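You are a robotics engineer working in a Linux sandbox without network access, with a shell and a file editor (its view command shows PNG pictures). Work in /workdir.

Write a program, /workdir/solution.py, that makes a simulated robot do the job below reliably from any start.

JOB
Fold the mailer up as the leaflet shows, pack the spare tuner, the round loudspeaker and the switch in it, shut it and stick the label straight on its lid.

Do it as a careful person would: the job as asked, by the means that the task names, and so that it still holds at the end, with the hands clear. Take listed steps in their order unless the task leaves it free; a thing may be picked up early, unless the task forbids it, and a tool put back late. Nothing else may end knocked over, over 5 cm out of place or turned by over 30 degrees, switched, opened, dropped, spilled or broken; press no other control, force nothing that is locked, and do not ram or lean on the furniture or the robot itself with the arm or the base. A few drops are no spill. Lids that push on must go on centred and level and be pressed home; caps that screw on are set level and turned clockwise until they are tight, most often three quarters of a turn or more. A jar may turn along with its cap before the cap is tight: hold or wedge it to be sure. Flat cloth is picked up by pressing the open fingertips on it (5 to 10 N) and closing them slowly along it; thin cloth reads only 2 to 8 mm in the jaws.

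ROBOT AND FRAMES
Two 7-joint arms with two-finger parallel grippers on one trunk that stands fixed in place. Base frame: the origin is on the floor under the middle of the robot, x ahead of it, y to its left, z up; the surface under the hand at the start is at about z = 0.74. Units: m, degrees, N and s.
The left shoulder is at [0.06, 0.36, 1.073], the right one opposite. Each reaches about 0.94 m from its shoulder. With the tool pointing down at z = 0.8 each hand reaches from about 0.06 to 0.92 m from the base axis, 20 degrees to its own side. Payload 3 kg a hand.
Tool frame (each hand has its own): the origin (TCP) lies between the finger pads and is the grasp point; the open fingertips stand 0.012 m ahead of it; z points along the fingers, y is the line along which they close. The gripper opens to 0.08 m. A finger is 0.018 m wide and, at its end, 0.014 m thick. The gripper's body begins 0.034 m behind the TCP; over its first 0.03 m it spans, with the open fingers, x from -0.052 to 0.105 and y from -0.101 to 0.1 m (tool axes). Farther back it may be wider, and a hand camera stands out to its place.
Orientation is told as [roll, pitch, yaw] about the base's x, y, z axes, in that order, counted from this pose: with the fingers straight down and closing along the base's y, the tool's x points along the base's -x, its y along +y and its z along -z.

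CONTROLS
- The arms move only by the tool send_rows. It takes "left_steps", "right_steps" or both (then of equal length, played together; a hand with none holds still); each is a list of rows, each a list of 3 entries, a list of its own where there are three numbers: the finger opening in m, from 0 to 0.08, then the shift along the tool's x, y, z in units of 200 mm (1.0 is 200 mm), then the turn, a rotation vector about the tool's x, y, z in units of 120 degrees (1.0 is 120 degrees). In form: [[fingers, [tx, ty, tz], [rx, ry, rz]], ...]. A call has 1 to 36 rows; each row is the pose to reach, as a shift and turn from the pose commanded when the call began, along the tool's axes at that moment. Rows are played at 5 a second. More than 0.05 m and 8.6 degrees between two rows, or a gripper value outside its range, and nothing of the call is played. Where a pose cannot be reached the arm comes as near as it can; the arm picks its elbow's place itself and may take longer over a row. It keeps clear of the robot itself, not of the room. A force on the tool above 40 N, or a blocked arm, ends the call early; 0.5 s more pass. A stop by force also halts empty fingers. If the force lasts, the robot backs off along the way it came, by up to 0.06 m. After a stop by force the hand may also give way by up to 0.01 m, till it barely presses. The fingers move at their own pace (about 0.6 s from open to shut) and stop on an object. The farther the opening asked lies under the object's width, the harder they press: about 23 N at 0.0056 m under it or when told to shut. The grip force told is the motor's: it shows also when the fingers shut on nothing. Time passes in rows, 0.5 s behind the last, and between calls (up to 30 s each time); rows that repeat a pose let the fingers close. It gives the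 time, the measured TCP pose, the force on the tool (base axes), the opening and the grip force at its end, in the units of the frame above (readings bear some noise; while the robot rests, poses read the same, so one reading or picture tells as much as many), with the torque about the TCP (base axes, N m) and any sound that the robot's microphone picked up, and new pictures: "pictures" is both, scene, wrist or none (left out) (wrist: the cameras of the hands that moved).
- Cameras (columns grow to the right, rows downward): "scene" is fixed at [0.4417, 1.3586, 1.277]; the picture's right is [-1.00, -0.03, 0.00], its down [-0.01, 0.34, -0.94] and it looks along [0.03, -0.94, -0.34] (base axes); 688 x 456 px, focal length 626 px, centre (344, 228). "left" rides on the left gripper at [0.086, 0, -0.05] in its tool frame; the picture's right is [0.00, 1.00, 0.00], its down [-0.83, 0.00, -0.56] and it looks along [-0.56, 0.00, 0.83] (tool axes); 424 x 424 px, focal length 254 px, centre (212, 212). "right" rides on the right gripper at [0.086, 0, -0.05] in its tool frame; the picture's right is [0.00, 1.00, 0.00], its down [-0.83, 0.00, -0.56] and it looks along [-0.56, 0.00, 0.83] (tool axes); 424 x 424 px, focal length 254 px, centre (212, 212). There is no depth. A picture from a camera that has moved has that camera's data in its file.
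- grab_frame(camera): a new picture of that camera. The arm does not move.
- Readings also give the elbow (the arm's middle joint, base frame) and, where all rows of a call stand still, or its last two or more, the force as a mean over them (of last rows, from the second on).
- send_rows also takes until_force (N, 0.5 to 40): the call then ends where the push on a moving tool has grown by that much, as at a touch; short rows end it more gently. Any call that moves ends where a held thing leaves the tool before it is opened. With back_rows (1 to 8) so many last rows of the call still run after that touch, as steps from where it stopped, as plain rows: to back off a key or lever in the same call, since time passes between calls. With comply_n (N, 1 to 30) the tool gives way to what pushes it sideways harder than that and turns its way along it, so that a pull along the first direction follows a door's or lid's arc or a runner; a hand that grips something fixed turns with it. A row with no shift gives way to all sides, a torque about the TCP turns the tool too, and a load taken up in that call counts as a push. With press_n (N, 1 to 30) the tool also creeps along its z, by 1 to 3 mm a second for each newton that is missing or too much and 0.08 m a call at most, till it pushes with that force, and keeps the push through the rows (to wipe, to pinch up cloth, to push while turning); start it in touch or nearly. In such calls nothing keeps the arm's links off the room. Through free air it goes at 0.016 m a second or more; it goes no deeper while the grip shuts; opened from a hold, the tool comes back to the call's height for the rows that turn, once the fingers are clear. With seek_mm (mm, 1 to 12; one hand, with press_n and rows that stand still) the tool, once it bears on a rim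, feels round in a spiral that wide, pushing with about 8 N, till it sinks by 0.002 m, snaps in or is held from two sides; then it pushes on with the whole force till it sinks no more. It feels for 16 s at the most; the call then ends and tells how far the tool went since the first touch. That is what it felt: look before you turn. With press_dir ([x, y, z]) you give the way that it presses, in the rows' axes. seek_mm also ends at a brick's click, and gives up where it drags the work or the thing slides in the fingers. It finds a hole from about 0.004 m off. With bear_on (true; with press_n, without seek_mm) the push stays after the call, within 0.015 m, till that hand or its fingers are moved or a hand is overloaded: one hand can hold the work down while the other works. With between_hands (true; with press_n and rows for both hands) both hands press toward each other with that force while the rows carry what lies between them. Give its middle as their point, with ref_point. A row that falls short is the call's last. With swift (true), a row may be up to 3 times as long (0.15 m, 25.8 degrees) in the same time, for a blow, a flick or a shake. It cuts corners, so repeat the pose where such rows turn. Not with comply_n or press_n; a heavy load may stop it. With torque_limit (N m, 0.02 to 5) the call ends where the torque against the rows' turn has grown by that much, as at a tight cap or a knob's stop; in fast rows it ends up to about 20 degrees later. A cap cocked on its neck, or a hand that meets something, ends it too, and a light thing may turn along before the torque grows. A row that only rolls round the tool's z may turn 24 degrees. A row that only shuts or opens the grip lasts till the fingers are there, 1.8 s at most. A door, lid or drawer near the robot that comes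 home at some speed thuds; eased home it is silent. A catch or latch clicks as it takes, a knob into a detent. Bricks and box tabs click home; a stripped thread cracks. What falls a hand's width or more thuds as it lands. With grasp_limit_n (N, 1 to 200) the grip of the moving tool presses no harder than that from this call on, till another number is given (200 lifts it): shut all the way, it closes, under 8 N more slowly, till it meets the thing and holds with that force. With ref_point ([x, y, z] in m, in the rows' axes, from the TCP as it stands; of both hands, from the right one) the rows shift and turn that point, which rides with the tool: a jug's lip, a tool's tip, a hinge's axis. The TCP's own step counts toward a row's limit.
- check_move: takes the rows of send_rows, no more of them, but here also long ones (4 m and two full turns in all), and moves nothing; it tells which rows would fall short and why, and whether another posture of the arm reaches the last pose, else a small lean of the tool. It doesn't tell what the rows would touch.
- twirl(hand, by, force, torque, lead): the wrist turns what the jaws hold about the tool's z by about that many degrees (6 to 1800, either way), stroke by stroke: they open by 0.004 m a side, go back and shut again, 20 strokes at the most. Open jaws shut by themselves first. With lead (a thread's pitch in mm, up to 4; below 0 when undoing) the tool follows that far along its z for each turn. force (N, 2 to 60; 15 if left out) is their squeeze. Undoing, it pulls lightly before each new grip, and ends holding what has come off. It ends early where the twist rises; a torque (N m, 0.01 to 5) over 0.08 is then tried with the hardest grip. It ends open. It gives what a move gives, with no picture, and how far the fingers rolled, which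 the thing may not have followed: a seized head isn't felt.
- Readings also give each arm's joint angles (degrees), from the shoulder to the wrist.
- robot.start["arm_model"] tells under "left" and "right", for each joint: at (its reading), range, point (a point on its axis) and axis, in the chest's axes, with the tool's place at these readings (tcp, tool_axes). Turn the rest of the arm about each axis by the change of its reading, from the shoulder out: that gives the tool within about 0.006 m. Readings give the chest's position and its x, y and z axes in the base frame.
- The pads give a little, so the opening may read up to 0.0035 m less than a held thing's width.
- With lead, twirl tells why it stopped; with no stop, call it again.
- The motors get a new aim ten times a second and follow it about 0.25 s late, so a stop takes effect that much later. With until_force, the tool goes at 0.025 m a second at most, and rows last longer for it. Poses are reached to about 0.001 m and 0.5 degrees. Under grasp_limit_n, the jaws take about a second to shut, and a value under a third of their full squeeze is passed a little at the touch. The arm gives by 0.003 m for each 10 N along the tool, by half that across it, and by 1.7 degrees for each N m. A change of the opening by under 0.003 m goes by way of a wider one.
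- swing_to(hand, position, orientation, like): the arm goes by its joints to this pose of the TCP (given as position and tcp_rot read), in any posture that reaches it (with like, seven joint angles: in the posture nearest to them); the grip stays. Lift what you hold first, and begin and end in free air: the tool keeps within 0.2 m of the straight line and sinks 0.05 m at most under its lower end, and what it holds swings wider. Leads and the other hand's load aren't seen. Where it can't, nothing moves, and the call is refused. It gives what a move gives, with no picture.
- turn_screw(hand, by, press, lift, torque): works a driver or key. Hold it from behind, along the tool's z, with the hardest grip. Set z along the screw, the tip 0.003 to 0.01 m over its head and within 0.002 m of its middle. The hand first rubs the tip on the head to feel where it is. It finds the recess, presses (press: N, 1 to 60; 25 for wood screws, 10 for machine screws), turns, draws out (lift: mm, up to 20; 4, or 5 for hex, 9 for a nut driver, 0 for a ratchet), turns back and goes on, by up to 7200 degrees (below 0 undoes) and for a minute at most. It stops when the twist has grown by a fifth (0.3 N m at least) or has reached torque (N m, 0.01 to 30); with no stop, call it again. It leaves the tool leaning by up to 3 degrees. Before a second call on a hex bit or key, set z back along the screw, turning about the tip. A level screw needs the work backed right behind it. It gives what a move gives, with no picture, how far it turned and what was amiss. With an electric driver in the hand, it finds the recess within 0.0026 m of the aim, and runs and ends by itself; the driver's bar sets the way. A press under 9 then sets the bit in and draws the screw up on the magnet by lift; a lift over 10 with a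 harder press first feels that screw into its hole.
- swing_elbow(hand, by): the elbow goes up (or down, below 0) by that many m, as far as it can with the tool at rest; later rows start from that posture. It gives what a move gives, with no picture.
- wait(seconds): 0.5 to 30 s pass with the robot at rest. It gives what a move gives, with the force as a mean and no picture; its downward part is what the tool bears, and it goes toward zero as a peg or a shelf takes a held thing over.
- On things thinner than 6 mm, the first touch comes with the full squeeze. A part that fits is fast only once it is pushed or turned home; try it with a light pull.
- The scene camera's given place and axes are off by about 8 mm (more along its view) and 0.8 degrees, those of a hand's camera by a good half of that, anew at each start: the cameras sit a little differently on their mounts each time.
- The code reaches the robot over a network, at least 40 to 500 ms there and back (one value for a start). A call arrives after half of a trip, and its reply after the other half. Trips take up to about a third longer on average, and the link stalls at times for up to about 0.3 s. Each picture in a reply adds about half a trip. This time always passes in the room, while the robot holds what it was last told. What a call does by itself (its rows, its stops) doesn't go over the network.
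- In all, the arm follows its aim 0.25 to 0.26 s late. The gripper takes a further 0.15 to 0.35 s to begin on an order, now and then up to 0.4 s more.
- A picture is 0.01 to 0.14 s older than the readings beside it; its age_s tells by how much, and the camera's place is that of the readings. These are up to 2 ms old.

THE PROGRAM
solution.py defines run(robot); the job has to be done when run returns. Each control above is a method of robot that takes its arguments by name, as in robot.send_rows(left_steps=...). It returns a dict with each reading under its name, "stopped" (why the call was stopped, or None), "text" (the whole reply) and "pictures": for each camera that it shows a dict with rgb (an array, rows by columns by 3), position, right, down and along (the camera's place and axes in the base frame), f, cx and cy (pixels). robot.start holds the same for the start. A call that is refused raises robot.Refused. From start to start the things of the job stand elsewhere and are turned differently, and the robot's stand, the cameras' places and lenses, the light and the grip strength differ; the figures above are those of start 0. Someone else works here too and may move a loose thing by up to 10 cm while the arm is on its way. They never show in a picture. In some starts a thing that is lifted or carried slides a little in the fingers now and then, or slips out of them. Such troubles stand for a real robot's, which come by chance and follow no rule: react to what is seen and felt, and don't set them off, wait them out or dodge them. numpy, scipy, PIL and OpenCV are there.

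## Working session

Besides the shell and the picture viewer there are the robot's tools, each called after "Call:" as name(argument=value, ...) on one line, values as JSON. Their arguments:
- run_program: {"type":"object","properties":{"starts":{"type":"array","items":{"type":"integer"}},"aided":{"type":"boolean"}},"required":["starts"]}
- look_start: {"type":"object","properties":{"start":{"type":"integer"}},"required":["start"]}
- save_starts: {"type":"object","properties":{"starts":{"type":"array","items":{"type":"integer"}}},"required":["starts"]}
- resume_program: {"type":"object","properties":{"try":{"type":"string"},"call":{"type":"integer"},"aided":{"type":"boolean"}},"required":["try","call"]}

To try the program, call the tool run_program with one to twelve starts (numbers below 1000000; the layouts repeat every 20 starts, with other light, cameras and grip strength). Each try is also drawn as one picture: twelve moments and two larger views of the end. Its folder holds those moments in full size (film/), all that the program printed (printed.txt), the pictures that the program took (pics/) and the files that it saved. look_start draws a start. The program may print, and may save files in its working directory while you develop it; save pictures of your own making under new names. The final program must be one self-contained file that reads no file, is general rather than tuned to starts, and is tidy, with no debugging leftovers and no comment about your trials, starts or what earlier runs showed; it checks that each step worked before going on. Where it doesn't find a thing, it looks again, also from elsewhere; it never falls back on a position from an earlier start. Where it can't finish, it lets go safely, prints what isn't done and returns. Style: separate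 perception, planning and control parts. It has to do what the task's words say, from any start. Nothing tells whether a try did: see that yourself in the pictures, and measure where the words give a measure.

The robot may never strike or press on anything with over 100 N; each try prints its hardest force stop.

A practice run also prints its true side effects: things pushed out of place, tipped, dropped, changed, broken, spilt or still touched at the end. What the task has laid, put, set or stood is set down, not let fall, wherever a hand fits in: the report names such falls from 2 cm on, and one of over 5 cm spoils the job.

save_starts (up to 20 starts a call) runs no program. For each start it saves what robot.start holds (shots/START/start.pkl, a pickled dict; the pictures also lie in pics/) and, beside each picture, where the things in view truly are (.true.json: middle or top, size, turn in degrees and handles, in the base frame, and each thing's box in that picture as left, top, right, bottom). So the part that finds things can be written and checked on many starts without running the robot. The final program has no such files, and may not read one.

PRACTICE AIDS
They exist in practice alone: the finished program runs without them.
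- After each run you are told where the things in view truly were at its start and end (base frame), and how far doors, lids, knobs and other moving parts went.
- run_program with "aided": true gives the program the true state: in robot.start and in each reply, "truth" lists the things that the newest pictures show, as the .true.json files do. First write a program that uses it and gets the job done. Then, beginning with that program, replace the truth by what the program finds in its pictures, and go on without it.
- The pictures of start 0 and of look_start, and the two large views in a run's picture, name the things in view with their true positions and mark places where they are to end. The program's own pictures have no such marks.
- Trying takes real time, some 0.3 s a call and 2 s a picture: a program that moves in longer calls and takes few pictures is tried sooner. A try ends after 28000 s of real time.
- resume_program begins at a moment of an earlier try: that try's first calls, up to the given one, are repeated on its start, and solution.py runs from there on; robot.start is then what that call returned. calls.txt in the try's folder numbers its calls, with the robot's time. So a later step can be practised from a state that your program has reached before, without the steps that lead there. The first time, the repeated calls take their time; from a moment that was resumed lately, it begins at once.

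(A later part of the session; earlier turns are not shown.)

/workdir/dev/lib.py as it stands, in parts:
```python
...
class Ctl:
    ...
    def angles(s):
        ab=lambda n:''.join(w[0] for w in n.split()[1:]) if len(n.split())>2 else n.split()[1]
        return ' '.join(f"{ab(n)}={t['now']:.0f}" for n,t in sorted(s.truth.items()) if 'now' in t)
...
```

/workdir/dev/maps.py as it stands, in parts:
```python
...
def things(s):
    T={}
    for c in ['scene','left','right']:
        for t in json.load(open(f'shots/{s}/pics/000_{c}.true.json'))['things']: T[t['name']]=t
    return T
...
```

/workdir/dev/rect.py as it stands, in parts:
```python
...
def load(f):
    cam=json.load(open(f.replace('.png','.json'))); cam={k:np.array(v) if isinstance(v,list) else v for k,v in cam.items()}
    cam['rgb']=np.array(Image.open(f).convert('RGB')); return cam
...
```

View /workdir/view/m.png

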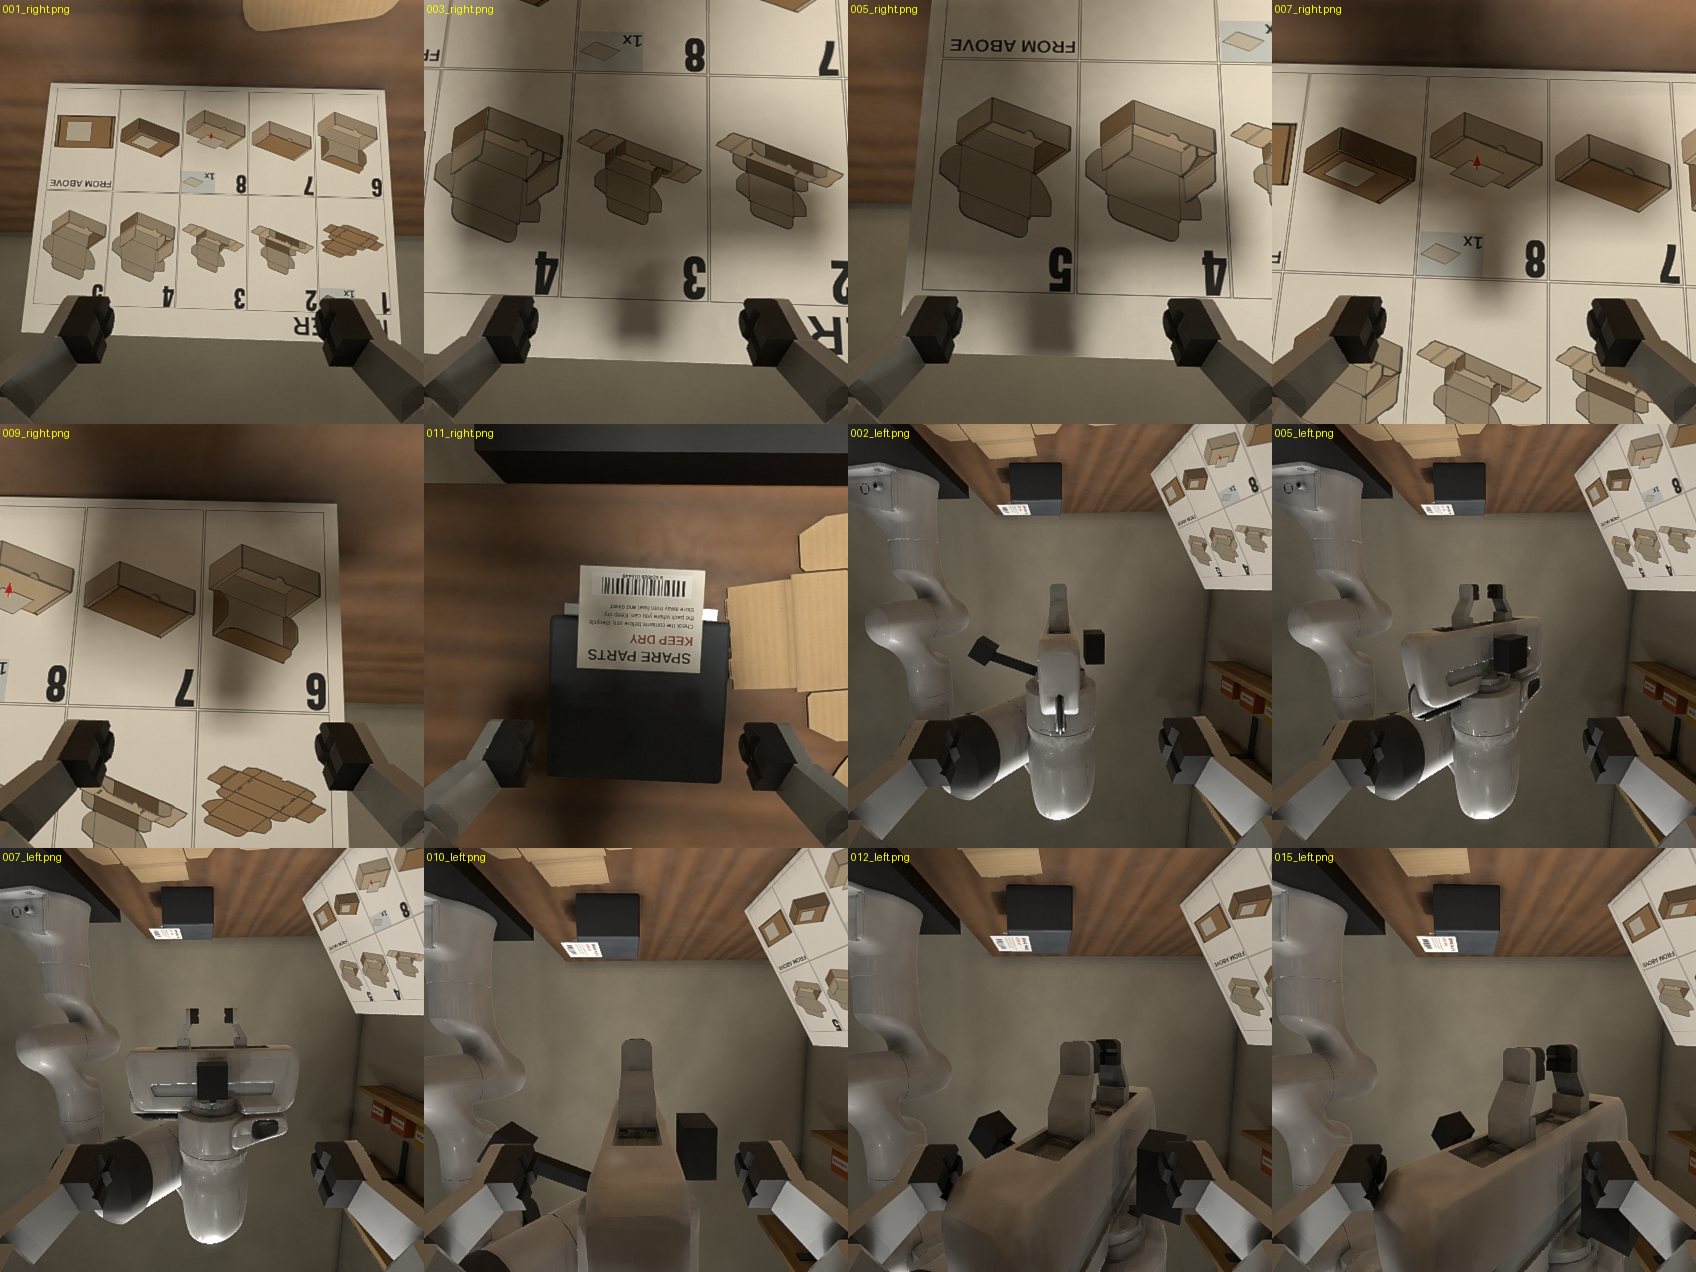

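```bash
mkdir -p /workdir/src; cd /workdir; cat > src/geom.py <<'EOF'
import cv2
import numpy as np
from scipy import ndimage, optimize
from scipy.spatial.transform import Rotation

HANDS = ('left', 'right')
SIDE = {'left': -1, 'right': 1}
OTHER = {'left': 'right', 'right': 'left'}
SHOULDER = {'left': (60.0, 360.0), 'right': (60.0, -360.0)}
FLIP = np.diag([1.0, -1.0, -1.0])


def vec(*values):
    return np.array(values, float)


def sin(degrees):
    return np.sin(np.radians(degrees))


def cos(degrees):
    return np.cos(np.radians(degrees))


def bearing(v):
    return np.degrees(np.arctan2(v[1], v[0]))


def wrap(angle, middle=0.0, period=360.0):
    """The angle, shifted by whole periods to lie nearest to middle."""
    return (angle - middle + period / 2) % period - period / 2 + middle


def span(first, last, step):
    """Evenly spaced values from first to last, at most step apart."""
    return np.linspace(first, last, max(1, int(np.ceil(abs(last - first) / step))) + 1)


def turn(axis, degrees):
    return Rotation.from_rotvec(np.asarray(axis, float) * np.radians(degrees)).as_matrix()


def yaw_matrix(degrees):
    return turn((0, 0, 1), degrees)


def tool_axes(posture):
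    """Tool axes for (azimuth of the camera's side, pitch towards that side, roll)."""
    return Rotation.from_euler('ZYX', posture, degrees=True).as_matrix() @ FLIP


def make_pose(point, posture, grip, at=(0, 0, 0)):
    """The pose [x, y, z, azimuth, pitch, roll, grip] that puts the tool's point `at` on `point`."""
    return np.r_[np.asarray(point, float) - tool_axes(posture) @ np.asarray(at, float), posture, grip]


def shifted(pose, x=0.0, y=0.0, z=0.0, grip=None):
    pose = pose + vec(x, y, z, 0, 0, 0, 0)
    if grip is not None:
        pose[..., 6] = grip
    return pose


class Frame:
    """A level frame: an origin and a yaw in the robot's base frame."""

    def __init__(self, origin, yaw):
        self.origin, self.yaw = np.array(origin, float), float(yaw)
        self.axes = yaw_matrix(yaw)

    def to_base(self, points):
        return np.asarray(points, float) @ self.axes.T + self.origin

    def to_local(self, points):
        return (np.asarray(points, float) - self.origin) @ self.axes

    def place(self, poses):
        """Poses of this frame as poses of the base frame."""
        poses = np.array(poses, float)
        poses[..., :3] = self.to_base(poses[..., :3])
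        poses[..., 3] += self.yaw
        return poses

    def local(self, pose):
        return np.r_[self.to_local(pose[:3]), pose[3] - self.yaw, pose[4:]]


# The blank lies in its own frame: origin under the middle of the base, y towards the lid.
CARD = 3.0
BASE_X, BASE_Y, WALL, EAR_X, TOP, INNER = 93.2, 53.5, 55.0, 90.0, 6.9, 52.0
LID_Y, TUCK_Y, TUCK, WING_X = 108.5, 212.0, 48.0, 82.0


def mirrored(half):
    return half + [(-x, y) for x, y in reversed(half)]


def panel_table():
    """Per panel: its parent, a point of its crease, the way it extends, and its flat outline."""
    ear = [(90, 55.3), (134.5, 55.3), (138, 59), (138, 89), (114, 104.5), (90, 106)]
    panels = {
        'base': (None, (0, 0), (0, 1), mirrored([(93.2, -53.5), (93.2, 53.5)])),
        'front wall': ('base', (0, -53.5), (0, -1),
                       mirrored([(0, -97), (8, -100), (11, -108), (90, -108), (90, -53.5)])),
        'back wall': ('base', (0, 53.5), (0, 1), mirrored([(90, 53.5), (90, 108.5)])),
        'lid': ('back wall', (0, 108.5), (0, 1), mirrored([(82, 108.5), (82, 212)])),
        'tuck flap': ('lid', (0, 212), (0, 1),
                      mirrored([(77.5, 212), (77.5, 238), (74.5, 249), (66.5, 257), (55.5, 260)])),
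    }
    for name, s in SIDE.items():
        side = {
            'front ear': ('front wall', 90, [(x, -y) for x, y in ear]),
            'back ear': ('back wall', 90, ear),
            'outer wall': ('base', 93.2, [(93.2, -54), (148.2, -54), (148.2, 54), (93.2, 54)]),
            'wall top': (name + ' outer wall', 148.2, [(148.2, -54), (155.1, -54), (155.1, 54), (148.2, 54)]),
            'inner wall': (name + ' wall top', 155.1,
                           [(155.1, -50), (207, -47.5), (207, -37), (210, -36), (210, -19), (207, -18),
                            (207, 18), (210, 19), (210, 36), (207, 37), (207, 47.5), (155.1, 50)]),
            'lid wing': ('lid', 82, [(82, 112), (90, 113), (97, 116), (104, 122), (112, 131),
                                     (126, 154), (126, 189), (82, 205)]),
        }
        for part, (parent, crease, outline) in side.items():
            panels[f'{name} {part}'] = (parent, (s * crease, 0), (s, 0), [(s * x, y) for x, y in outline])
    return panels


PANELS = panel_table()


def panel_motion(name, angles):
    """Rotation and shift that take a panel from the flat blank to where these crease angles put it."""
    parent, crease, outward, _ = PANELS[name]
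    if parent is None:
        return np.eye(3), np.zeros(3)
    rotation, shift = panel_motion(parent, angles)
    own = turn((outward[1], -outward[0], 0), angles.get(name, 0.0))
    pivot = vec(*crease, CARD / 2)
    return rotation @ own, shift + rotation @ (pivot - own @ pivot)


def panel_points(name, angles, flat):
    rotation, shift = panel_motion(name, angles)
    return np.asarray(flat, float) @ rotation.T + shift
EOF
cat > src/ctl.py <<'EOF'


class Trouble(Exception):
    """A step didn't go as it should."""


def wrist_middle(hand, point):
    """The azimuth in the middle of what the wrist can turn to, with the tool at this point."""
    return bearing(np.asarray(point[:2]) - SHOULDER[hand]) + (225.0 if hand == 'right' else 135.0)


class Arms:
    """Drives both arms along paths of poses in the base frame and keeps track of their aims."""

    def __init__(self, robot):
        self.robot = robot
        self.reading = robot.start
        self.aim = {}
        for hand in HANDS:
            self.aim[hand] = self.pose(hand)

    def note(self, reply):
        if 'left_position' in reply:
            self.reading = reply
        return reply

    def pose(self, hand):
        """The measured pose."""
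        point = vec(*self.reading[hand + '_position']) * 1000
        level = Rotation.from_euler('xyz', self.reading[hand + '_tcp_rot'], degrees=True)
        posture = (level * Rotation.from_euler('z', 180, degrees=True)).as_euler('ZYX', degrees=True)
        known = hand in self.aim
        posture[0] = wrap(posture[0], self.aim[hand][3] if known else wrist_middle(hand, point))
        return np.r_[point, posture, self.aim[hand][6] if known else min(80.0, self.opening(hand))]

    def opening(self, hand):
        return self.reading[hand + '_gripper_width'] * 1000

    def force(self, hand):
        return vec(*self.reading.get(hand + '_mean force', self.reading[hand + '_ft_force']))

    def rows(self, paths, speed, spin):
        """Each hand's poses at five a second; the hands pass their waypoints together."""
        now = {hand: self.aim[hand] for hand in paths}
        rows = {hand: [] for hand in paths}
        for k in range(max(len(path) for path in paths.values())):
            goal, count = {}, 1
            for hand, path in paths.items():
                goal[hand] = path[min(k, len(path) - 1)].copy()
                goal[hand][3] = wrap(goal[hand][3], now[hand][3])
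                step = goal[hand] - now[hand]
                seconds = max(np.linalg.norm(step[:3]) / speed, np.linalg.norm(step[3:6]) / spin)
                count = max(count, int(np.ceil(5 * seconds - 1e-6)))
            for hand in paths:
                part = np.linspace(now[hand], goal[hand], count + 1)[1:]
                part[:, 6] = goal[hand][6]
                rows[hand].extend(part)
            now = goal
        return rows

    def steps(self, hand, rows):
        start, axes = self.aim[hand][:3], tool_axes(self.aim[hand][3:6])
        return [[float(row[6]) / 1000, (axes.T @ (row[:3] - start) / 200).tolist(),
                 (Rotation.from_matrix(axes.T @ tool_axes(row[3:6])).as_rotvec(degrees=True) / 120).tolist()]
                for row in rows]

    def move(self, paths, speed=200.0, spin=35.0, rest=0, **options):
        """Play the hands' paths together; tell why the move was stopped, or None."""
        paths = {hand: np.atleast_2d(np.array(path, float)) for hand, path in paths.items()}
        rows = {hand: part + part[-1:] * rest for hand, part in self.rows(paths, speed, spin).items()}
        total, done = len(next(iter(rows.values()))), 0
        while done < total:
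            count = min(36, total - done)
            while any(np.abs(part[done + count - 1] - self.aim[hand])[3:6].sum() > 160 for hand, part in rows.items()):
                count -= 1
            steps = {hand + '_steps': self.steps(hand, part[done:done + count]) for hand, part in rows.items()}
            reply = self.note(self.robot.send_rows(**steps, **options))
            done += count
            for hand, part in rows.items():
                self.aim[hand] = part[done - 1].copy()
            stopped = reply['stopped'] or next((key for key in reply if 'out of reach' in key), None)
            if stopped:
                for hand in rows:
                    self.aim[hand] = self.pose(hand)
                return stopped
        return None

    def wait(self, seconds):
        for part in np.diff(span(0, seconds, 30)):
            self.note(self.robot.wait(seconds=float(part)))

    def look(self, camera):
        return self.note(self.robot.grab_frame(camera=camera))['pictures'][camera]
EOF
cat > dev/clear.py <<'EOF'
import sys; sys.path.insert(0,'/workdir/src')
from geom import *
from matplotlib_free import inside
np.set_printoptions(precision=1,suppress=True,linewidth=200)
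def hand_boxes(g):
    B={}
    for s,n in((1,'f+'),(-1,'f-')):
        for k,(z0,z1,t) in enumerate(((-8,12,14),(-22,-8,20),(-36,-22,26))):
            y=sorted((s*g/2,s*(g/2+t))); B[n+str(k)]=(-9,9,y[0],y[1],z0,z1)
    B['palm']=(-18,18,-101,101,-60,-34); B['palm2']=(-24,24,-103,103,-100,-60); B['palm3']=(-32,32,-45,45,-125,-60)
    B['xbox']=(-52,-18,-17,17,-75,-36); B['cam']=(70,105,-16,16,-70,-34); B['strut']=(45,75,-8,8,-80,-55); B['strut2']=(20,50,-8,8,-92,-68)
    return B
def sdf(P,b):
    lo=np.array(b[::2]);hi=np.array(b[1::2]); q=np.maximum(lo-P,P-hi)
    return np.linalg.norm(np.maximum(q,0),axis=1)+np.minimum(q.max(1),0)
def capsules(pose,shoulder):
    R=tool_axes(pose[3:6]); p=pose[:3]; z=R[:,2]
    C={'wrist':(p-z*140,p-z*215,46)}
    if shoulder is not None:
        w=p-z*207; d=np.array(shoulder)-w; d[2]+=150; d-=z*(d@z); d/=np.linalg.norm(d)
        C['link6']=(w,w+d*88,58)
    return C
def capd(P,c):
    a,b,r=c; t=np.clip((P-a)@(b-a)/((b-a)@(b-a)),0,1); return np.linalg.norm(P-a-t[:,None]*(b-a),axis=1)-r
_S={}
def samples(n):
    if n not in _S:
        o=np.array(PANELS[n][3],float); X,Y=np.meshgrid(np.arange(o[:,0].min(),o[:,0].max(),5),np.arange(o[:,1].min(),o[:,1].max(),5)); P=np.c_[X.ravel(),Y.ravel()]; P=P[inside(o,P)]
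        E=np.vstack([np.linspace(a,b,int(np.linalg.norm(a-b)/3)+2) for a,b in zip(o,np.roll(o,1,0))]); P=np.vstack([P,E]); _S[n]=np.c_[P,np.full(len(P),1.5)]
    return _S[n]
def card(angles,skip=()): return {n:panel_points(n,angles,samples(n)) for n in PANELS if n not in skip}
def hand_dist(pose,P,shoulder=None):
    L=(P-pose[:3])@tool_axes(pose[3:6]); D={k:sdf(L,b).min() for k,b in hand_boxes(pose[6]).items()}
    D.update({k:capd(P,c).min() for k,c in capsules(pose,shoulder).items()}); return D
def hand_pts(pose):
    out=[]
    for b in hand_boxes(pose[6]).values():
        G=np.stack(np.meshgrid(*[span(b[2*i],b[2*i+1],10) for i in range(3)]),-1).reshape(-1,3); out.append(G)
    return np.vstack(out)@tool_axes(pose[3:6]).T+pose[:3]
def vs_card(pose,angles,lim=8,skip=(),C=None):
    out=[]
    for n,P in (C or card(angles,skip)).items():
        D=hand_dist(pose,P); F={k:v for k,v in D.items() if k[0]=='f'}; O={k:v for k,v in D.items() if k[0]!='f'}
        for E in(F,O):
            k=min(E,key=E.get)
            if E[k]-1.5<lim: out.append(f'{n}/{k}:{E[k]-1.5:.0f}')
    z=hand_pts(pose)[:,2].min()
    if z<lim: out.append(f'table:{z:.0f}')
    return out
def shoulders(xb=400,yb=0): return {'left':vec(-360+yb,60-xb,333),'right':vec(360+yb,60-xb,333)}
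def vs_hand(L,R,S=shoulders()):
    D={'L:'+k:v for k,v in hand_dist(L,hand_pts(R),S['left']).items()}
    D.update({'R:'+k:v for k,v in hand_dist(R,hand_pts(L),S['right']).items()})
    for k,(a,b,r) in capsules(L,S['left']).items():
        for j,c in capsules(R,S['right']).items(): D[k+'-'+j]=capd(np.linspace(a,b,12),c).min()-r
    k=min(D,key=D.get); return f'{k}:{D[k]:.0f}'
EOF
cat > dev/matplotlib_free.py <<'EOF'
import cv2,numpy as np
def inside(o,P):
    o=np.array(o,np.float32); return np.array([cv2.pointPolygonTest(o,(float(x),float(y)),False)>=0 for x,y in P],bool)
EOF
cat > /tmp/t.py <<'EOF'
import sys; sys.path.insert(0,'/workdir/dev')
from clear import *
# C1: base lifted about back crease
for hx,hp,gx,tilt in((55,15,-60,15),(65,20,-65,15),(70,20,-70,10)):
  hold=make_pose((hx,74,3),(90,hp,0),0,(0,0,12))
  for a in(0,15,30,45):
    t=tilt*a/45
    hinge=vec(gx,53.5-107*cos(a),1.5+107*sin(a))
    g=make_pose(hinge,(180,0,t),0,(0,0,40))
    print(hx,a,g,tool_axes(g[3:6])[:,2]*10,vs_hand(g,hold))
# C2
hold=make_pose((-188,0,3),(180,5,0),50,(0,0,12))
for a in(20,60,90,110,125,140):
    ang={'front wall':85,'back wall':a}
    p=make_pose(vec(10,53.5+196*cos(a),1.5+196*sin(a)),(-90,-25,0),50,(8.6,0,12))
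    print(a,vs_card(hold,ang,15),vs_card(p,ang),vs_hand(hold,p))
EOF
python /tmp/t.py
```

```text
55 0 [-60.  -53.5  41.5 180.    0.    0.    0. ] [  0.   0. -10.] L:palm:22
55 15 [-60.  -46.4  69.  180.    0.    5.    0. ] [ -0.   -0.9 -10. ] R:palm2:16
55 30 [-60.  -32.2  94.4 180.    0.   10.    0. ] [-0.  -1.7 -9.8] R:palm2:5
55 45 [-60.  -11.8 115.8 180.    0.   15.    0. ] [-0.  -2.6 -9.7] R:palm2:9
65 0 [-65.  -53.5  41.5 180.    0.    0.    0. ] [  0.   0. -10.] L:palm:30
65 15 [-65.  -46.4  69.  180.    0.    5.    0. ] [ -0.   -0.9 -10. ] R:palm2:25
65 30 [-65.  -32.2  94.4 180.    0.   10.    0. ] [-0.  -1.7 -9.8] R:palm2:16
65 45 [-65.  -11.8 115.8 180.    0.   15.    0. ] [-0.  -2.6 -9.7] L:palm:11
70 0 [-70.  -53.5  41.5 180.    0.    0.    0. ] [  0.   0. -10.] L:palm:34
70 15 [-70.  -47.5  69.1 180.    0.    3.3   0. ] [ -0.   -0.6 -10. ] R:palm2:32
70 30 [-70.  -34.5  94.7 180.    0.    6.7   0. ] [-0.  -1.2 -9.9] R:palm2:27
70 45 [-70.  -15.2 116.6 180.    0.   10.    0. ] [-0.  -1.7 -9.8] R:palm2:25
20 ['left inner wall/f+0:-1', 'table:2'] ['tuck flap/f-0:-7'] L:palm2:167
60 ['left inner wall/f+0:-1', 'table:2'] ['tuck flap/f+0:-3'] L:link6:142
90 ['left inner wall/f+0:-1', 'table:2'] ['tuck flap/f+0:-1'] L:link6:77
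110 ['left inner wall/f+0:-1', 'table:2'] ['tuck flap/f+0:-0'] L:link6:58
125 ['left inner wall/f+0:-1', 'table:2'] ['tuck flap/f+0:-0'] L:link6:56
140 ['left inner wall/f+0:-1', 'table:2'] ['tuck flap/f+0:-1'] L:link6:58
```

```bash
cd /workdir; python - <<'EOF'
import sys; sys.path.insert(0,'dev')
from maps import things
import pickle
for s in range(20):
    T=things(s); st=pickle.load(open(f'shots/{s}/start.pkl','rb'))
    print(s,T['mailer']['centre'],T['mailer']['yaw'],T['mailer']['size'],T['label']['centre'],T['label']['yaw'],st['chest position'],st['left_position'],st['right_position'])
print([k for k in st])
EOF
```

```text
0 [0.497, 0.007, 0.741] 40.0 [0.186, 0.107, 0.003] [0.452, -0.247, 0.815] -80.0 [-0.0001, 0.0001, 1.0731] [0.5423, 0.3891, 0.9927] [0.4081, -0.0454, 1.046]
1 [0.544, -0.058, 0.741] 39.0 [0.186, 0.107, 0.003] [0.497, -0.402, 0.815] -76.0 [0.0001, -0.0001, 1.0729] [0.5468, 0.405, 1.0695] [0.5822, -0.1576, 1.0191]
2 [0.314, -0.048, 0.741] -85.0 [0.186, 0.107, 0.003] [0.317, -0.341, 0.815] -92.0 [0.0001, -0.0, 1.0731] [0.4384, 0.3634, 1.0261] [0.5476, -0.1279, 1.078]
3 [0.407, -0.033, 0.742] -119.0 [0.186, 0.107, 0.003] [0.396, -0.409, 0.815] -117.0 [0.0002, 0.0, 1.0728] [0.5497, 0.2894, 0.9868] [0.5364, -0.181, 1.0163]
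4 [0.338, 0.045, 0.741] -97.0 [0.186, 0.107, 0.003] [0.335, -0.245, 0.815] -109.0 [0.0, -0.0, 1.073] [0.3476, 0.4089, 1.0673] [0.5631, -0.0056, 0.9772]
5 [0.461, -0.034, 0.741] -64.0 [0.186, 0.107, 0.003] [0.522, -0.422, 0.815] -99.0 [-0.0001, 0.0, 1.073] [0.5637, 0.263, 1.074] [0.6409, -0.2592, 1.0262]
6 [0.381, -0.037, 0.741] -117.0 [0.186, 0.107, 0.003] [0.424, -0.388, 0.815] -81.0 [0.0001, 0.0001, 1.0731] [0.5391, 0.2735, 1.0098] [0.6109, -0.2205, 1.0622]
7 [0.538, -0.096, 0.741] 34.0 [0.186, 0.107, 0.003] [0.454, -0.414, 0.815] -114.0 [-0.0001, -0.0002, 1.0733] [0.5257, 0.2994, 1.0327] [0.498, -0.1484, 1.076]
8 [0.352, -0.083, 0.741] -62.0 [0.186, 0.107, 0.003] [0.439, -0.483, 0.815] -73.0 [0.0001, -0.0001, 1.0731] [0.628, 0.2839, 1.0628] [0.4821, -0.192, 0.9872]
9 [0.345, 0.073, 0.741] -83.0 [0.186, 0.107, 0.003] [0.432, -0.363, 0.815] -104.0 [0.0001, -0.0, 1.0731] [0.4646, 0.4149, 1.0547] [0.5487, -0.0146, 1.0665]
10 [0.482, -0.186, 0.741] -10.0 [0.186, 0.107, 0.003] [0.456, -0.449, 0.815] -75.0 [-0.0002, -0.0, 1.0733] [0.5981, 0.1714, 1.0491] [0.5705, -0.276, 0.9913]
11 [0.476, 0.173, 0.741] -80.0 [0.186, 0.107, 0.003] [0.557, -0.14, 0.815] -122.0 [0.0, -0.0, 1.0728] [0.4511, 0.4158, 1.0543] [0.536, 0.0305, 1.0468]Traceback (most recent call last):
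  File "<stdin>", line 6, in <module>
KeyError: 'label'
```

```bash
cd /workdir; cat > src/steps.py <<'EOF'


TIP = 12.3
FINGER_X = 8.6
TRAVEL_Z = 200.0
BACK_CHAIN = TUCK_Y + TUCK - BASE_Y


def press_pose(x, y, posture, grip, z=CARD):
    """The lowest edge of the fingertips rests at this height."""
    return make_pose((x, y, z), posture, grip, (np.sign(posture[1]) * (FINGER_X - 1), 0, TIP))


def arc_point(crease, outward, angle, radius, under):
    """A point of a panel that stands at this angle, `under` below the middle of the card."""
    reach = radius * cos(angle) + under * sin(angle)
    return vec(crease[0] + outward[0] * reach, crease[1] + outward[1] * reach,
               CARD / 2 + radius * sin(angle) - under * cos(angle))


def push_pose(crease, outward, length, angle, posture, grip, gap=0.0, depth=9.0):
    """The fingers' narrow side pushes a panel from behind: at its rim while it is low, then on its face."""
    axes = tool_axes(posture)
    face = -np.sign(axes[:2, 0] @ outward)
    slope = bearing((-axes[:2, 2] @ outward, -axes[2, 2]))
    if angle <= slope:
        point, at = arc_point(crease, outward, angle, length, CARD / 2), (face * (FINGER_X + gap), 0, TIP - depth)
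    else:
        point, at = arc_point(crease, outward, angle, length - depth, CARD / 2 + gap), (face * FINGER_X, 0, TIP)
    return make_pose(point, posture, grip, at)


class Job:
    def __init__(self, robot):
        self.arms = Arms(robot)
        self.box = None

    def here(self, hand):
        return self.box.local(self.arms.aim[hand])

    def go(self, paths, **options):
        """Move along paths given in the mailer's frame."""
        stopped = self.arms.move({hand: self.box.place(path) for hand, path in paths.items()}, **options)
        if stopped and 'until_force' not in options:
            raise Trouble(stopped)
        return stopped

    def force(self, hand):
        return self.box.axes.T @ self.arms.force(hand)

    def route(self, hand, goal, height):
        """Up, across with the wrist turning the way that it can, and down to the goal."""
        start, goal = self.here(hand), np.array(goal, float)
        middle = wrist_middle(hand, self.box.to_base(goal[:3])) - self.box.yaw
        goal[3] = wrap(goal[3], middle)
        above = [np.r_[pose[:2], max(pose[2], height), pose[3:]] for pose in (start, goal)]
        return [above[0], *np.linspace(*above, 4)[1:], goal]

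    def travel(self, goals, height=TRAVEL_Z):
        self.go({hand: self.route(hand, goal, height) for hand, goal in goals.items()})

    def press(self, hand, pose, newtons=20.0):
        """Set the fingertips down from just above and bear on the card."""
        self.go({hand: shifted(pose, z=-5)}, speed=7, rest=2)
        missing = newtons - self.force(hand)[2]
        self.go({hand: shifted(self.here(hand), z=-np.clip(0.3 * missing, -3, 5))}, speed=7, rest=2)
        self.report('pressed', hand)

    def lift(self, hand, by=30.0):
        self.go({hand: shifted(self.here(hand), z=by)})

    def raise_front_wall(self):
        lifter = 'right' if self.box.axes[1, 1] > 0 else 'left'
        holder = OTHER[lifter]
        crease, outward, posture = (0, -BASE_Y), vec(0, -1), (-90, 0, 0)

        def prise(angle, radius):
            return make_pose(arc_point(crease, outward, angle, radius, 1.5), posture, 50, (-FINGER_X, 0, TIP))

        def push(angle, gap):
            return push_pose(crease, outward, 54.5, angle, posture, 50, gap)

        hold = press_pose(0, 26, (90, 15, 0), 80)
        self.travel({holder: shifted(hold, z=6), lifter: shifted(prise(0, 59), z=6)})
        self.press(holder, hold)
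        self.go({lifter: shifted(prise(0, 59), z=-0.3)}, speed=6)
        self.go({lifter: shifted(prise(0, 50), z=-0.2)}, speed=5, rest=2)
        self.report('edge', lifter)
        self.go({lifter: [prise(angle, 50) for angle in span(3, 45, 3)]})
        self.report('prised', lifter)
        self.go({lifter: [prise(36, 53), prise(26, 57), prise(15, 62)]}, speed=40)
        self.report('released', lifter)
        hold = press_pose(0, 130, (90, 8, 0), 80)
        self.travel({holder: shifted(hold, z=6)}, height=35)
        self.press(holder, hold)
        self.go({lifter: [push(14, 4), push(14, -2)]}, speed=20)
        self.go({lifter: [push(angle, -2) for angle in span(14, 136, 8)]}, speed=80, rest=2)
        self.report('over', lifter)
        self.arms.wait(60)
        self.report('held', lifter)
        self.go({lifter: [push(angle, 1) for angle in span(136, 70, 8)]}, speed=80)
        self.report('back', lifter)
        self.go({lifter: shifted(self.here(lifter), z=70), holder: shifted(self.here(holder), z=110)})

    def wall_grip(self, x, azimuth, grip):
        return make_pose((x, -BASE_Y, 42), (azimuth, 0, 0), grip)

    def take_front_wall(self, hand, x):
        pose = self.wall_grip(x, 90 - 90 * SIDE[hand], 50)
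        self.travel({hand: shifted(pose, z=35)}, height=130)
        self.go({hand: pose}, speed=80)
        self.go({hand: shifted(pose, grip=0)}, rest=3)
        self.report('gripped', hand)

    def drag(self, hand, frames):
        held = self.here(hand)
        stopped = self.arms.move({hand: [frame.place(held) for frame in frames]}, speed=80, spin=20)
        self.box = frames[-1]
        self.report('dragged', hand)

    def park(self, hand):
        self.arms.move({hand: np.r_[self.arms.aim[hand][:2], 960, self.arms.aim[hand][3:]]})
        goal = vec(420, -SIDE[hand] * 380, 1000, 180, 0, 0, 50)
        self.travel({hand: self.box.local(goal)})

    def relocate(self):
        self.park('right')
        self.take_front_wall('left', -68)
        goal = Frame((390, -70, 740), -90)
        self.drag('left', [Frame(self.box.origin + (goal.origin - self.box.origin) * t,
                                 self.box.yaw + wrap(goal.yaw - self.box.yaw) * t) for t in np.linspace(0, 1, 10)])

    def crease_back_wall(self):
        x = self.here('left')[0]
        hold = press_pose(66, 76, (90, 20, 0), 0)
        self.travel({'right': shifted(hold, z=6)}, height=110)
        self.press('right', hold)

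        def carried(angle):
            return make_pose(arc_point((x, BASE_Y), (0, -1), angle, 2 * BASE_Y, 0), (180, 0, angle / 4), 0, (0, 0, 40.5))

        for top in (45, 55):
            self.go({'left': [carried(angle) for angle in span(0, top, 5)]}, speed=60, rest=2)
            self.report('base up', 'left', 'scene')
            self.arms.wait(10)
            self.go({'left': [carried(angle) for angle in span(top, 25, 5)]}, speed=60, rest=2)
            self.report('base half', 'left')
            self.lift('right', 70)
            self.go({'left': [carried(angle) for angle in span(25, 0, 5)]}, speed=60, rest=2)
            self.report('base down', 'left', 'scene')
            break
        self.go({'left': shifted(self.here('left'), grip=40)}, rest=2)
        self.lift('left', 60)

    def raise_back_wall(self):
        def push(angle, gap, depth=12):
            return push_pose((10, BASE_Y), vec(0, 1), BACK_CHAIN, angle, (-90, -25, 0), 50, gap, depth)

        hold = press_pose(-192, 0, (180, 5, 0), 50)
        self.travel({'left': shifted(hold, z=6), 'right': push(12, 25)}, height=150)
        self.press('left', hold)
        self.go({'right': [push(12, 0), push(20, 0), push(30, 0)]}, speed=30, rest=2)
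        self.report('30', 'right', 'scene')
        for a, b in ((30, 60), (60, 100), (100, 135)):
            self.go({'right': [push(angle, 0) for angle in span(a, b, 5)]}, speed=100, rest=2)
            self.report(b, 'right', 'scene')
        self.arms.wait(60)
        self.report('held', 'right')
        self.go({'right': [push(angle, 0) for angle in span(135, 65, 5)]}, speed=100, rest=2)
        self.report('back', 'right', 'scene')
        self.lift('right', 40)
        self.lift('left', 60)
EOF
cat > dev/dbg.py <<'EOF'


import json
np.set_printoptions(precision=1, suppress=True, linewidth=200)
def log(*a):
    with open('log.txt', 'a') as f: print(*a, file=f)
TRUTH = {}; CALL = [CALL0]; SEEN = {}
_note = Arms.note
def note(self, r):
    CALL[0] += 1
    extra = [l for l in r['text'].split('\n') if not (l.split(':')[0].replace('left_', '').replace('right_', '') in ('clock', 'position', 'tcp_rot', 'ft_force', 'mean force', 'moment', 'gripper_width', 'gripper_force', 'joint angles', 'elbow', 'chest position', 'chest axes', 'taken', 'stops so far', 'still pressing with') or 'joints allow' in l)]
    if extra: log('  #', CALL[0], ' | '.join(extra)[:300])
    for t in r.get('truth') or []: TRUTH[t['name']] = t; SEEN[t['name']] = CALL[0]
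    return _note(self, r)
Arms.note = note
def ang(n): return TRUTH.get('mailer ' + n, {}).get('now')
def angles(names=None):
    out = []
    for n, t in sorted(TRUTH.items()):
        if 'now' in t and abs(t['now']) > 2.5:
            w = n.split()[1:]
            out.append(''.join(x[0] for x in w) + ('' if SEEN[n] == CALL[0] else '?') + f"={t['now']:.0f}")
    return ' '.join(out)
def true_box():
    A = [(0, 0)]; B = [TRUTH['mailer']['centre'][:2]]
    piv = {'front wall': (0, -53.5), 'back wall': (0, 53.5), 'left outer wall': (-93.2, 0), 'right outer wall': (93.2, 0)}
    cur = {n[7:]: t['now'] for n, t in TRUTH.items() if 'now' in t and n.startswith('mailer ')}
    for sd, sg in SIDE.items():
        piv.update({sd + ' back ear': (sg * 90, 81.8), sd + ' front ear': (sg * 90, -81.8), sd + ' inner wall': (sg * 155.1, 0), sd + ' wall top': (sg * 148.2, 0), sd + ' lid wing': (sg * 82, 158.7)})
    piv.update({'lid': (0, 108.5), 'tuck flap': (0, 212)})
    for n, p in piv.items():
        if SEEN.get('mailer ' + n) == SEEN['mailer']:
            q = n; ok = True
            while PANELS[q][0] != 'base':
                q = PANELS[q][0]; ok &= SEEN.get('mailer ' + q) == SEEN['mailer']
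            if ok: A.append(panel_points(n, cur, (*p, 1.5))[:2]); B.append(TRUTH['mailer ' + n]['pivot'][:2])
    A = np.array(A); B = np.array(B) * 1000; a = A - A.mean(0); b = B - B.mean(0)
    yaw = np.degrees(np.arctan2((a[:, 0] * b[:, 1] - a[:, 1] * b[:, 0]).sum(), (a * b).sum())) if len(A) > 3 else TRUTH['mailer']['yaw']
    o = B.mean(0) - yaw_matrix(yaw)[:2, :2] @ A.mean(0)
    return Frame((*o, 740), yaw)
def report(self, tag, hand=None, picture=None):
    if picture:
        for p in picture.split(): self.arms.look(p)
    s = f'[{CALL[0]}] {tag}'
    for h in (hand or '').split():
        s += f' {h[0]}:{self.box.local(self.arms.pose(h))[:3]} F{self.force(h)} g{self.arms.opening(h):.1f}'
    if 'mailer' in TRUTH:
        t = true_box(); d = self.box.to_local(t.origin)
        s += f" | d({d[0]:.1f},{d[1]:.1f},{wrap(t.yaw - self.box.yaw):.1f}) z{TRUTH['mailer']['centre'][2] * 1000 - 741.5:.0f} t{TRUTH['mailer'].get('tilt')} " + angles()
    log(s)
Job.report = report
def mark(job, name):
    st = dict(name=name, call=CALL[0], aim={h: job.arms.aim[h].tolist() for h in HANDS}, box=[job.box.origin.tolist(), job.box.yaw], truth=TRUTH, extra=getattr(job, 'extra', None))
    with open('marks.txt', 'a') as f: print(json.dumps(st), file=f)
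    log('==', name, 'call', CALL[0])
def begin(robot):
    job = Job(robot)
    if STATE:
        TRUTH.update(STATE['truth']); SEEN.update({n: -1 for n in TRUTH})
        job.arms.aim = {h: np.array(v) for h, v in STATE['aim'].items()}; job.box = Frame(*STATE['box'])
    for t in robot.start.get('truth') or []: TRUTH[t['name']] = t; SEEN[t['name']] = CALL[0]
    if not STATE and TRUTH: job.box = true_box()
    return job
EOF
cat > dev/build.py <<'EOF'
import sys,json,glob
# build.py tail.py [run mark]
tail=sys.argv[1]; st=None; c0=0
if len(sys.argv)>2:
    d=glob.glob(f'/workdir/runs/{int(sys.argv[2]):03d}_*')[0]
    st=[json.loads(l) for l in open(d+'/marks.txt') if json.loads(l)['name']==sys.argv[3]][-1]; c0=st['call']
    print('resume',d.replace('/workdir/',''),c0)
import os
parts=[open(f'/workdir/src/{n}.py').read() for n in('geom','percep','plan','ctl','steps') if os.path.exists(f'/workdir/src/{n}.py')]
src=''.join(parts)+f'\nSTATE={st!r}\nCALL0={c0}\n'+open('/workdir/dev/dbg.py').read()+open(tail).read()
compile(src,'s','exec'); open('/workdir/solution.py','w').write(src)
EOF
cat > dev/t1.py <<'EOF'
def run(robot):
    job = begin(robot)
    for name in ('raise_front_wall', 'relocate', 'crease_back_wall', 'raise_back_wall'):
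        mark(job, name)
        getattr(job, name)()
    mark(job, 'end')
EOF
cat > dev/last.sh <<'EOF'
d=$(ls -d /workdir/runs/* | tail -${1:-1}); for x in $d; do echo $x; cat $x/log.txt; done
EOF
python dev/build.py dev/t1.py
```

```text
(no output)
```

Call:
run_program(starts=[16], aided=true)

```text
start 16: the program crashed; ended at 130 s after 27 calls; force stops 0; side effects: pc mailer front is still touched; pc mailer back is still touched; picture: runs/023_start16/film.png
truly, at the start (base frame, m): mailer middle [0.436, -0.097, 0.741], turned -15.0 degrees; spare tuner middle [0.423, 0.311, 0.753], turned -158.0 degrees; mailer inside top [0.437, -0.093, 0.743], turned -15.0 degrees; round loudspeaker middle [0.495, 0.346, 0.757], turned 112.0 degrees; switch middle [0.569, 0.377, 0.755], turned 112.0 degrees; label middle [0.436, -0.42, 0.815], turned -99.0 degrees; mailer right outer wall middle [0.553, -0.127, 0.741], turned to -0.0 degrees (shut 90.0, open 0.0); mailer right wall top middle [0.583, -0.135, 0.741], turned to 0.0 degrees (shut 90.0, open 0.0); mailer right front ear middle [0.525, -0.203, 0.741], turned to -0.0 degrees (shut 90.0, open 0.0); mailer right inner wall middle [0.612, -0.143, 0.741], turned to 0.0 degrees (shut 90.0, open 0.0); mailer right back ear middle [0.566, -0.048, 0.741], turned to 0.0 degrees (shut 90.0, open 0.0); mailer front wall middle [0.415, -0.175, 0.741], turned to 0.0 degrees (shut 90.0, open 0.0); mailer back wall middle [0.456, -0.018, 0.741], turned to -0.0 degrees (shut 90.0, open 0.0); order board middle [0.495, 0.346, 0.743], turned 112.0 degrees; mailer right lid wing middle [0.575, 0.033, 0.741], turned to 0.0 degrees (shut 90.0, open 0.0); mailer tuck flap middle [0.496, 0.132,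 0.741], turned to -0.0 degrees (shut 90.0, open 0.0)
truly, at the end (base frame, m): mailer middle [0.393, -0.072, 0.754], turned -90.0 degrees; spare tuner middle [0.423, 0.311, 0.753], turned -158.0 degrees; mailer inside top [0.397, -0.072, 0.754], turned -90.0 degrees; round loudspeaker middle [0.495, 0.346, 0.757], turned 112.0 degrees; switch middle [0.569, 0.377, 0.755], turned 112.0 degrees; mailer left front ear middle [0.342, 0.041, 0.792], turned to 0.0 degrees (shut 90.0, open 0.0); mailer right back ear middle [0.471, -0.186, 0.742], turned to 0.3 degrees (shut 90.0, open 0.0); mailer back wall middle [0.473, -0.072, 0.742], turned to 13.1 degrees (shut 90.0, open 0.0); mailer front wall middle [0.342, -0.072, 0.793], turned to 79.6 degrees (shut 90.0, open 0.0); mailer left outer wall middle [0.393, 0.049, 0.754], turned to 0.2 degrees (shut 90.0, open 0.0); mailer right outer wall middle [0.393, -0.193, 0.754], turned to 1.7 degrees (shut 90.0, open 0.0); mailer right lid wing middle [0.553, -0.174, 0.742], turned to 0.4 degrees (shut 90.0, open 0.0); mailer lid middle [0.552, -0.072, 0.742], turned to 0.1 degrees (shut 90.0, open 0.0); mailer left wall top middle [0.393, 0.08, 0.754], turned to -0.0 degrees (shut 90.0, open 0.0); mailer right wall top middle [0.393, -0.224, 0.755], turned to -0.0 degrees (shut 90.0, open 0.0); mailer left inner wall middle [0.393, 0.11, 0.754], turned to -0.0 degrees (shut 90.0, open 0.0)
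truly, parts that move: mailer right outer wall turns from 90 (shut) to 0 (open) degrees: -0 at the start, -0 to 1.7 on the way, 1.7 at the end; mailer right wall top turns from 90 (shut) to 0 (open) degrees: 0 at the start, 0 to 0 on the way, -0 at the end; mailer right front ear turns from 90 (shut) to 0 (open) degrees: -0 at the start, -0 to -0 on the way, 0 at the end; mailer right inner wall turns from 90 (shut) to 0 (open) degrees: 0 at the start, 0 to 0 on the way, 0 at the end; mailer right back ear turns from 90 (shut) to 0 (open) degrees: 0 at the start, 0 to 0.3 on the way, 0.3 at the end; mailer front wall turns from 90 (shut) to 0 (open) degrees: 0 at the start, 0 to 132.6 on the way, 79.6 at the end; mailer back wall turns from 90 (shut) to 0 (open) degrees: -0 at the start, -0 to 13.1 on the way, 13.1 at the end; mailer right lid wing turns from 90 (shut) to 0 (open) degrees: 0 at the start, 0 to 0.4 on the way, 0.4 at the end
Traceback (most recent call last):
  File "solution.py", line 479, in run
    getattr(job, name)()
    ~~~~~~~~~~~~~~~~~~^^
  File "solution.py", line 379, in crease_back_wall
    self.go({'left': [carried(angle) for angle in span(0, top, 5)]}, speed=60, rest=2)
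    ~~~~~~~^^^^^^^^^^^^^^^^^^^^^^^^^^^^^^^^^^^^^^^^^^^^^^^^^^^^^^^^^^^^^^^^^^^^^^^^^^^
  File "solution.py", line 281, in go
    raise Trouble(stopped)
<run_path>.Trouble: left hand out of reach, approached as far as the arm can
```

```bash
cd /workdir; sh dev/last.sh; tail -3 $(ls -d runs/* | tail -1)/calls.txt
```

```text
/workdir/runs/023_start16
== raise_front_wall call 0
[3] pressed l:[ 0.5 21.4 16.7] F[-5.6  2.8 16.9] g80.0 | d(0.9,0.0,-0.0) z-0 t0 
[5] edge r:[  -0.1 -115.3   12.4] F[  1.9 -11.7   2.3] g50.1 | d(1.4,1.5,-0.3) z-0 t0 
[6] prised r:[  0.1 -98.4  48.7] F[ 1.  -0.4  0.6] g50.2 | d(1.5,2.4,-0.2) z-0 t0 fw=3
[7] released r:[  -2.1 -121.7   27.9] F[-0.6 -0.7  0.2] g50.2 | d(1.5,2.3,-0.2) z-0 t0 fw=3
[10] pressed l:[  0.  123.7  15.9] F[-3.7  3.4 16.4] g80.0 | d(1.0,2.3,-0.3) z0 t0 fw=3
[12] over r:[ -0.2 -29.3  46.1] F[ 1.  -2.9  2. ] g50.1 | d(1.9,5.9,-0.3) z-0 t0 fw=132
[14] held r:[ -0.6 -29.3  45.8] F[ 0.4 -2.6  1.7] g50.1 | d(2.0,5.5,-0.3) z-0 t0 fw=133
[15] back r:[ -0.1 -82.3  55.2] F[-0.2 -0.1 -0.6] g49.9 | d(2.2,5.0,-0.3) z0 t0 fw=79
== relocate call 16
[21] gripped l:[-69.1 -54.   42.3] F[-0.   0.1  0.3] g2.7 | d(1.2,-0.5,0.0) z0 t0 fw=90
[22] dragged l:[-67.9 -53.5  42.6] F[ 0.3 -0.8 -0.1] g2.7 | d(2.2,0.5,0.2) z0 t0 fw=89
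== crease_back_wall call 22
[26] pressed r:[65.2 74.  17.1] F[ 1.1 -8.1 20.5] g0.0 | d(2.5,0.9,0.1) z0 t0 fw=89
  # 27 left hand out of reach, approached as far as the arm can: row 5 (row 5: the arm would meet the other arm; short by 0.012 m and 2.0 degrees)
25 126.9 s send_rows
26 128.3 s send_rows
27 130.0 s send_rows
```

View /workdir/runs/023_start16/film.png

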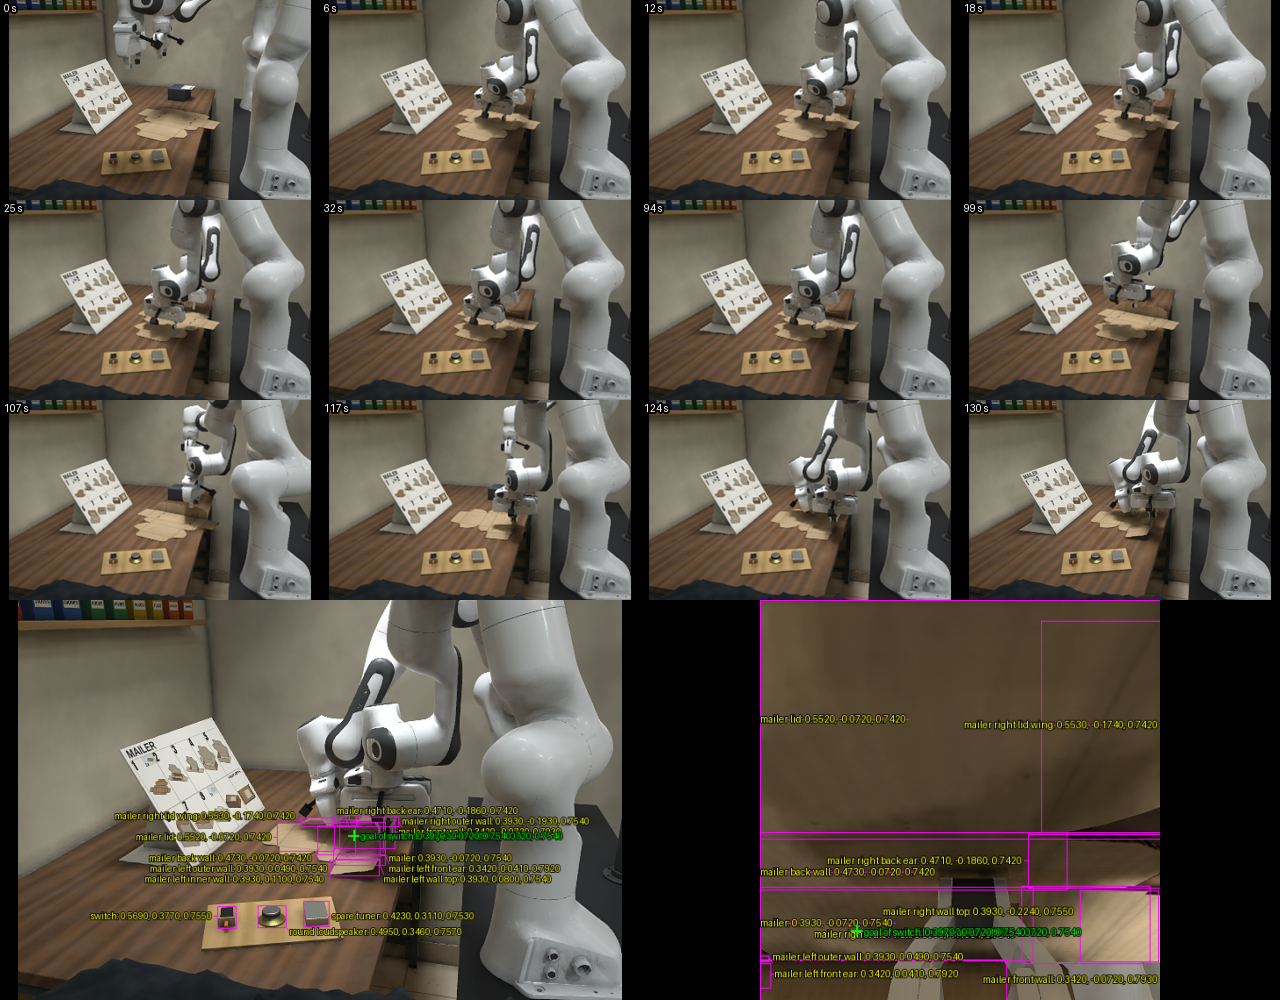

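```bash
cd /workdir; ls runs/023_start16 runs/023_start16/film; python -c "
import pickle;st=pickle.load(open('shots/16/start.pkl','rb'));import json;print(json.dumps(st['arm_model']['left']))"
```

```text
runs/023_start16:
calls.txt
film
film.png
log.txt
marks.txt
pics
printed.txt
solution.py

runs/023_start16/film:
00_0s.png
01_6s.png
02_12s.png
03_18s.png
04_25s.png
05_32s.png
06_94s.png
07_99s.png
08_107s.png
09_117s.png
10_124s.png
11_130s.png
{"at": [5.94, -13.85, 5.73, 131.72, 1.55, 62.07, 10.76], "range": [[-164.0, 164.0], [-99.0, 99.0], [-164.0, 164.0], [6.0, 174.0], [-164.0, 164.0], [-33.0, 179.0], [-209.0, 119.0]], "point": [[0.06, 0.36, 0.0], [0.06, 0.36, 0.0], [-0.0152, 0.3678, 0.3068], [0.0632, 0.3514, 0.3265], [0.434, 0.2785, 0.2195], [0.434, 0.2785, 0.2195], [0.5205, 0.2621, 0.1125]], "axis": [[0.0, 0.0, -1.0], [0.1035, 0.9946, 0.0], [0.2381, -0.0248, -0.9709], [0.1993, 0.9796, 0.0239], [-0.8679, 0.1652, 0.4684], [0.187, 0.9824, 0.0], [0.0, 0.0, 1.0]], "slides": [false, false, false, false, false, false, false], "tcp": [0.5205, 0.2621, 0.0125], "tool_axes": [[-1.0, 0.0003, 0.0], [0.0003, 1.0, 0.0], [0.0, 0.0, -1.0]]}
```

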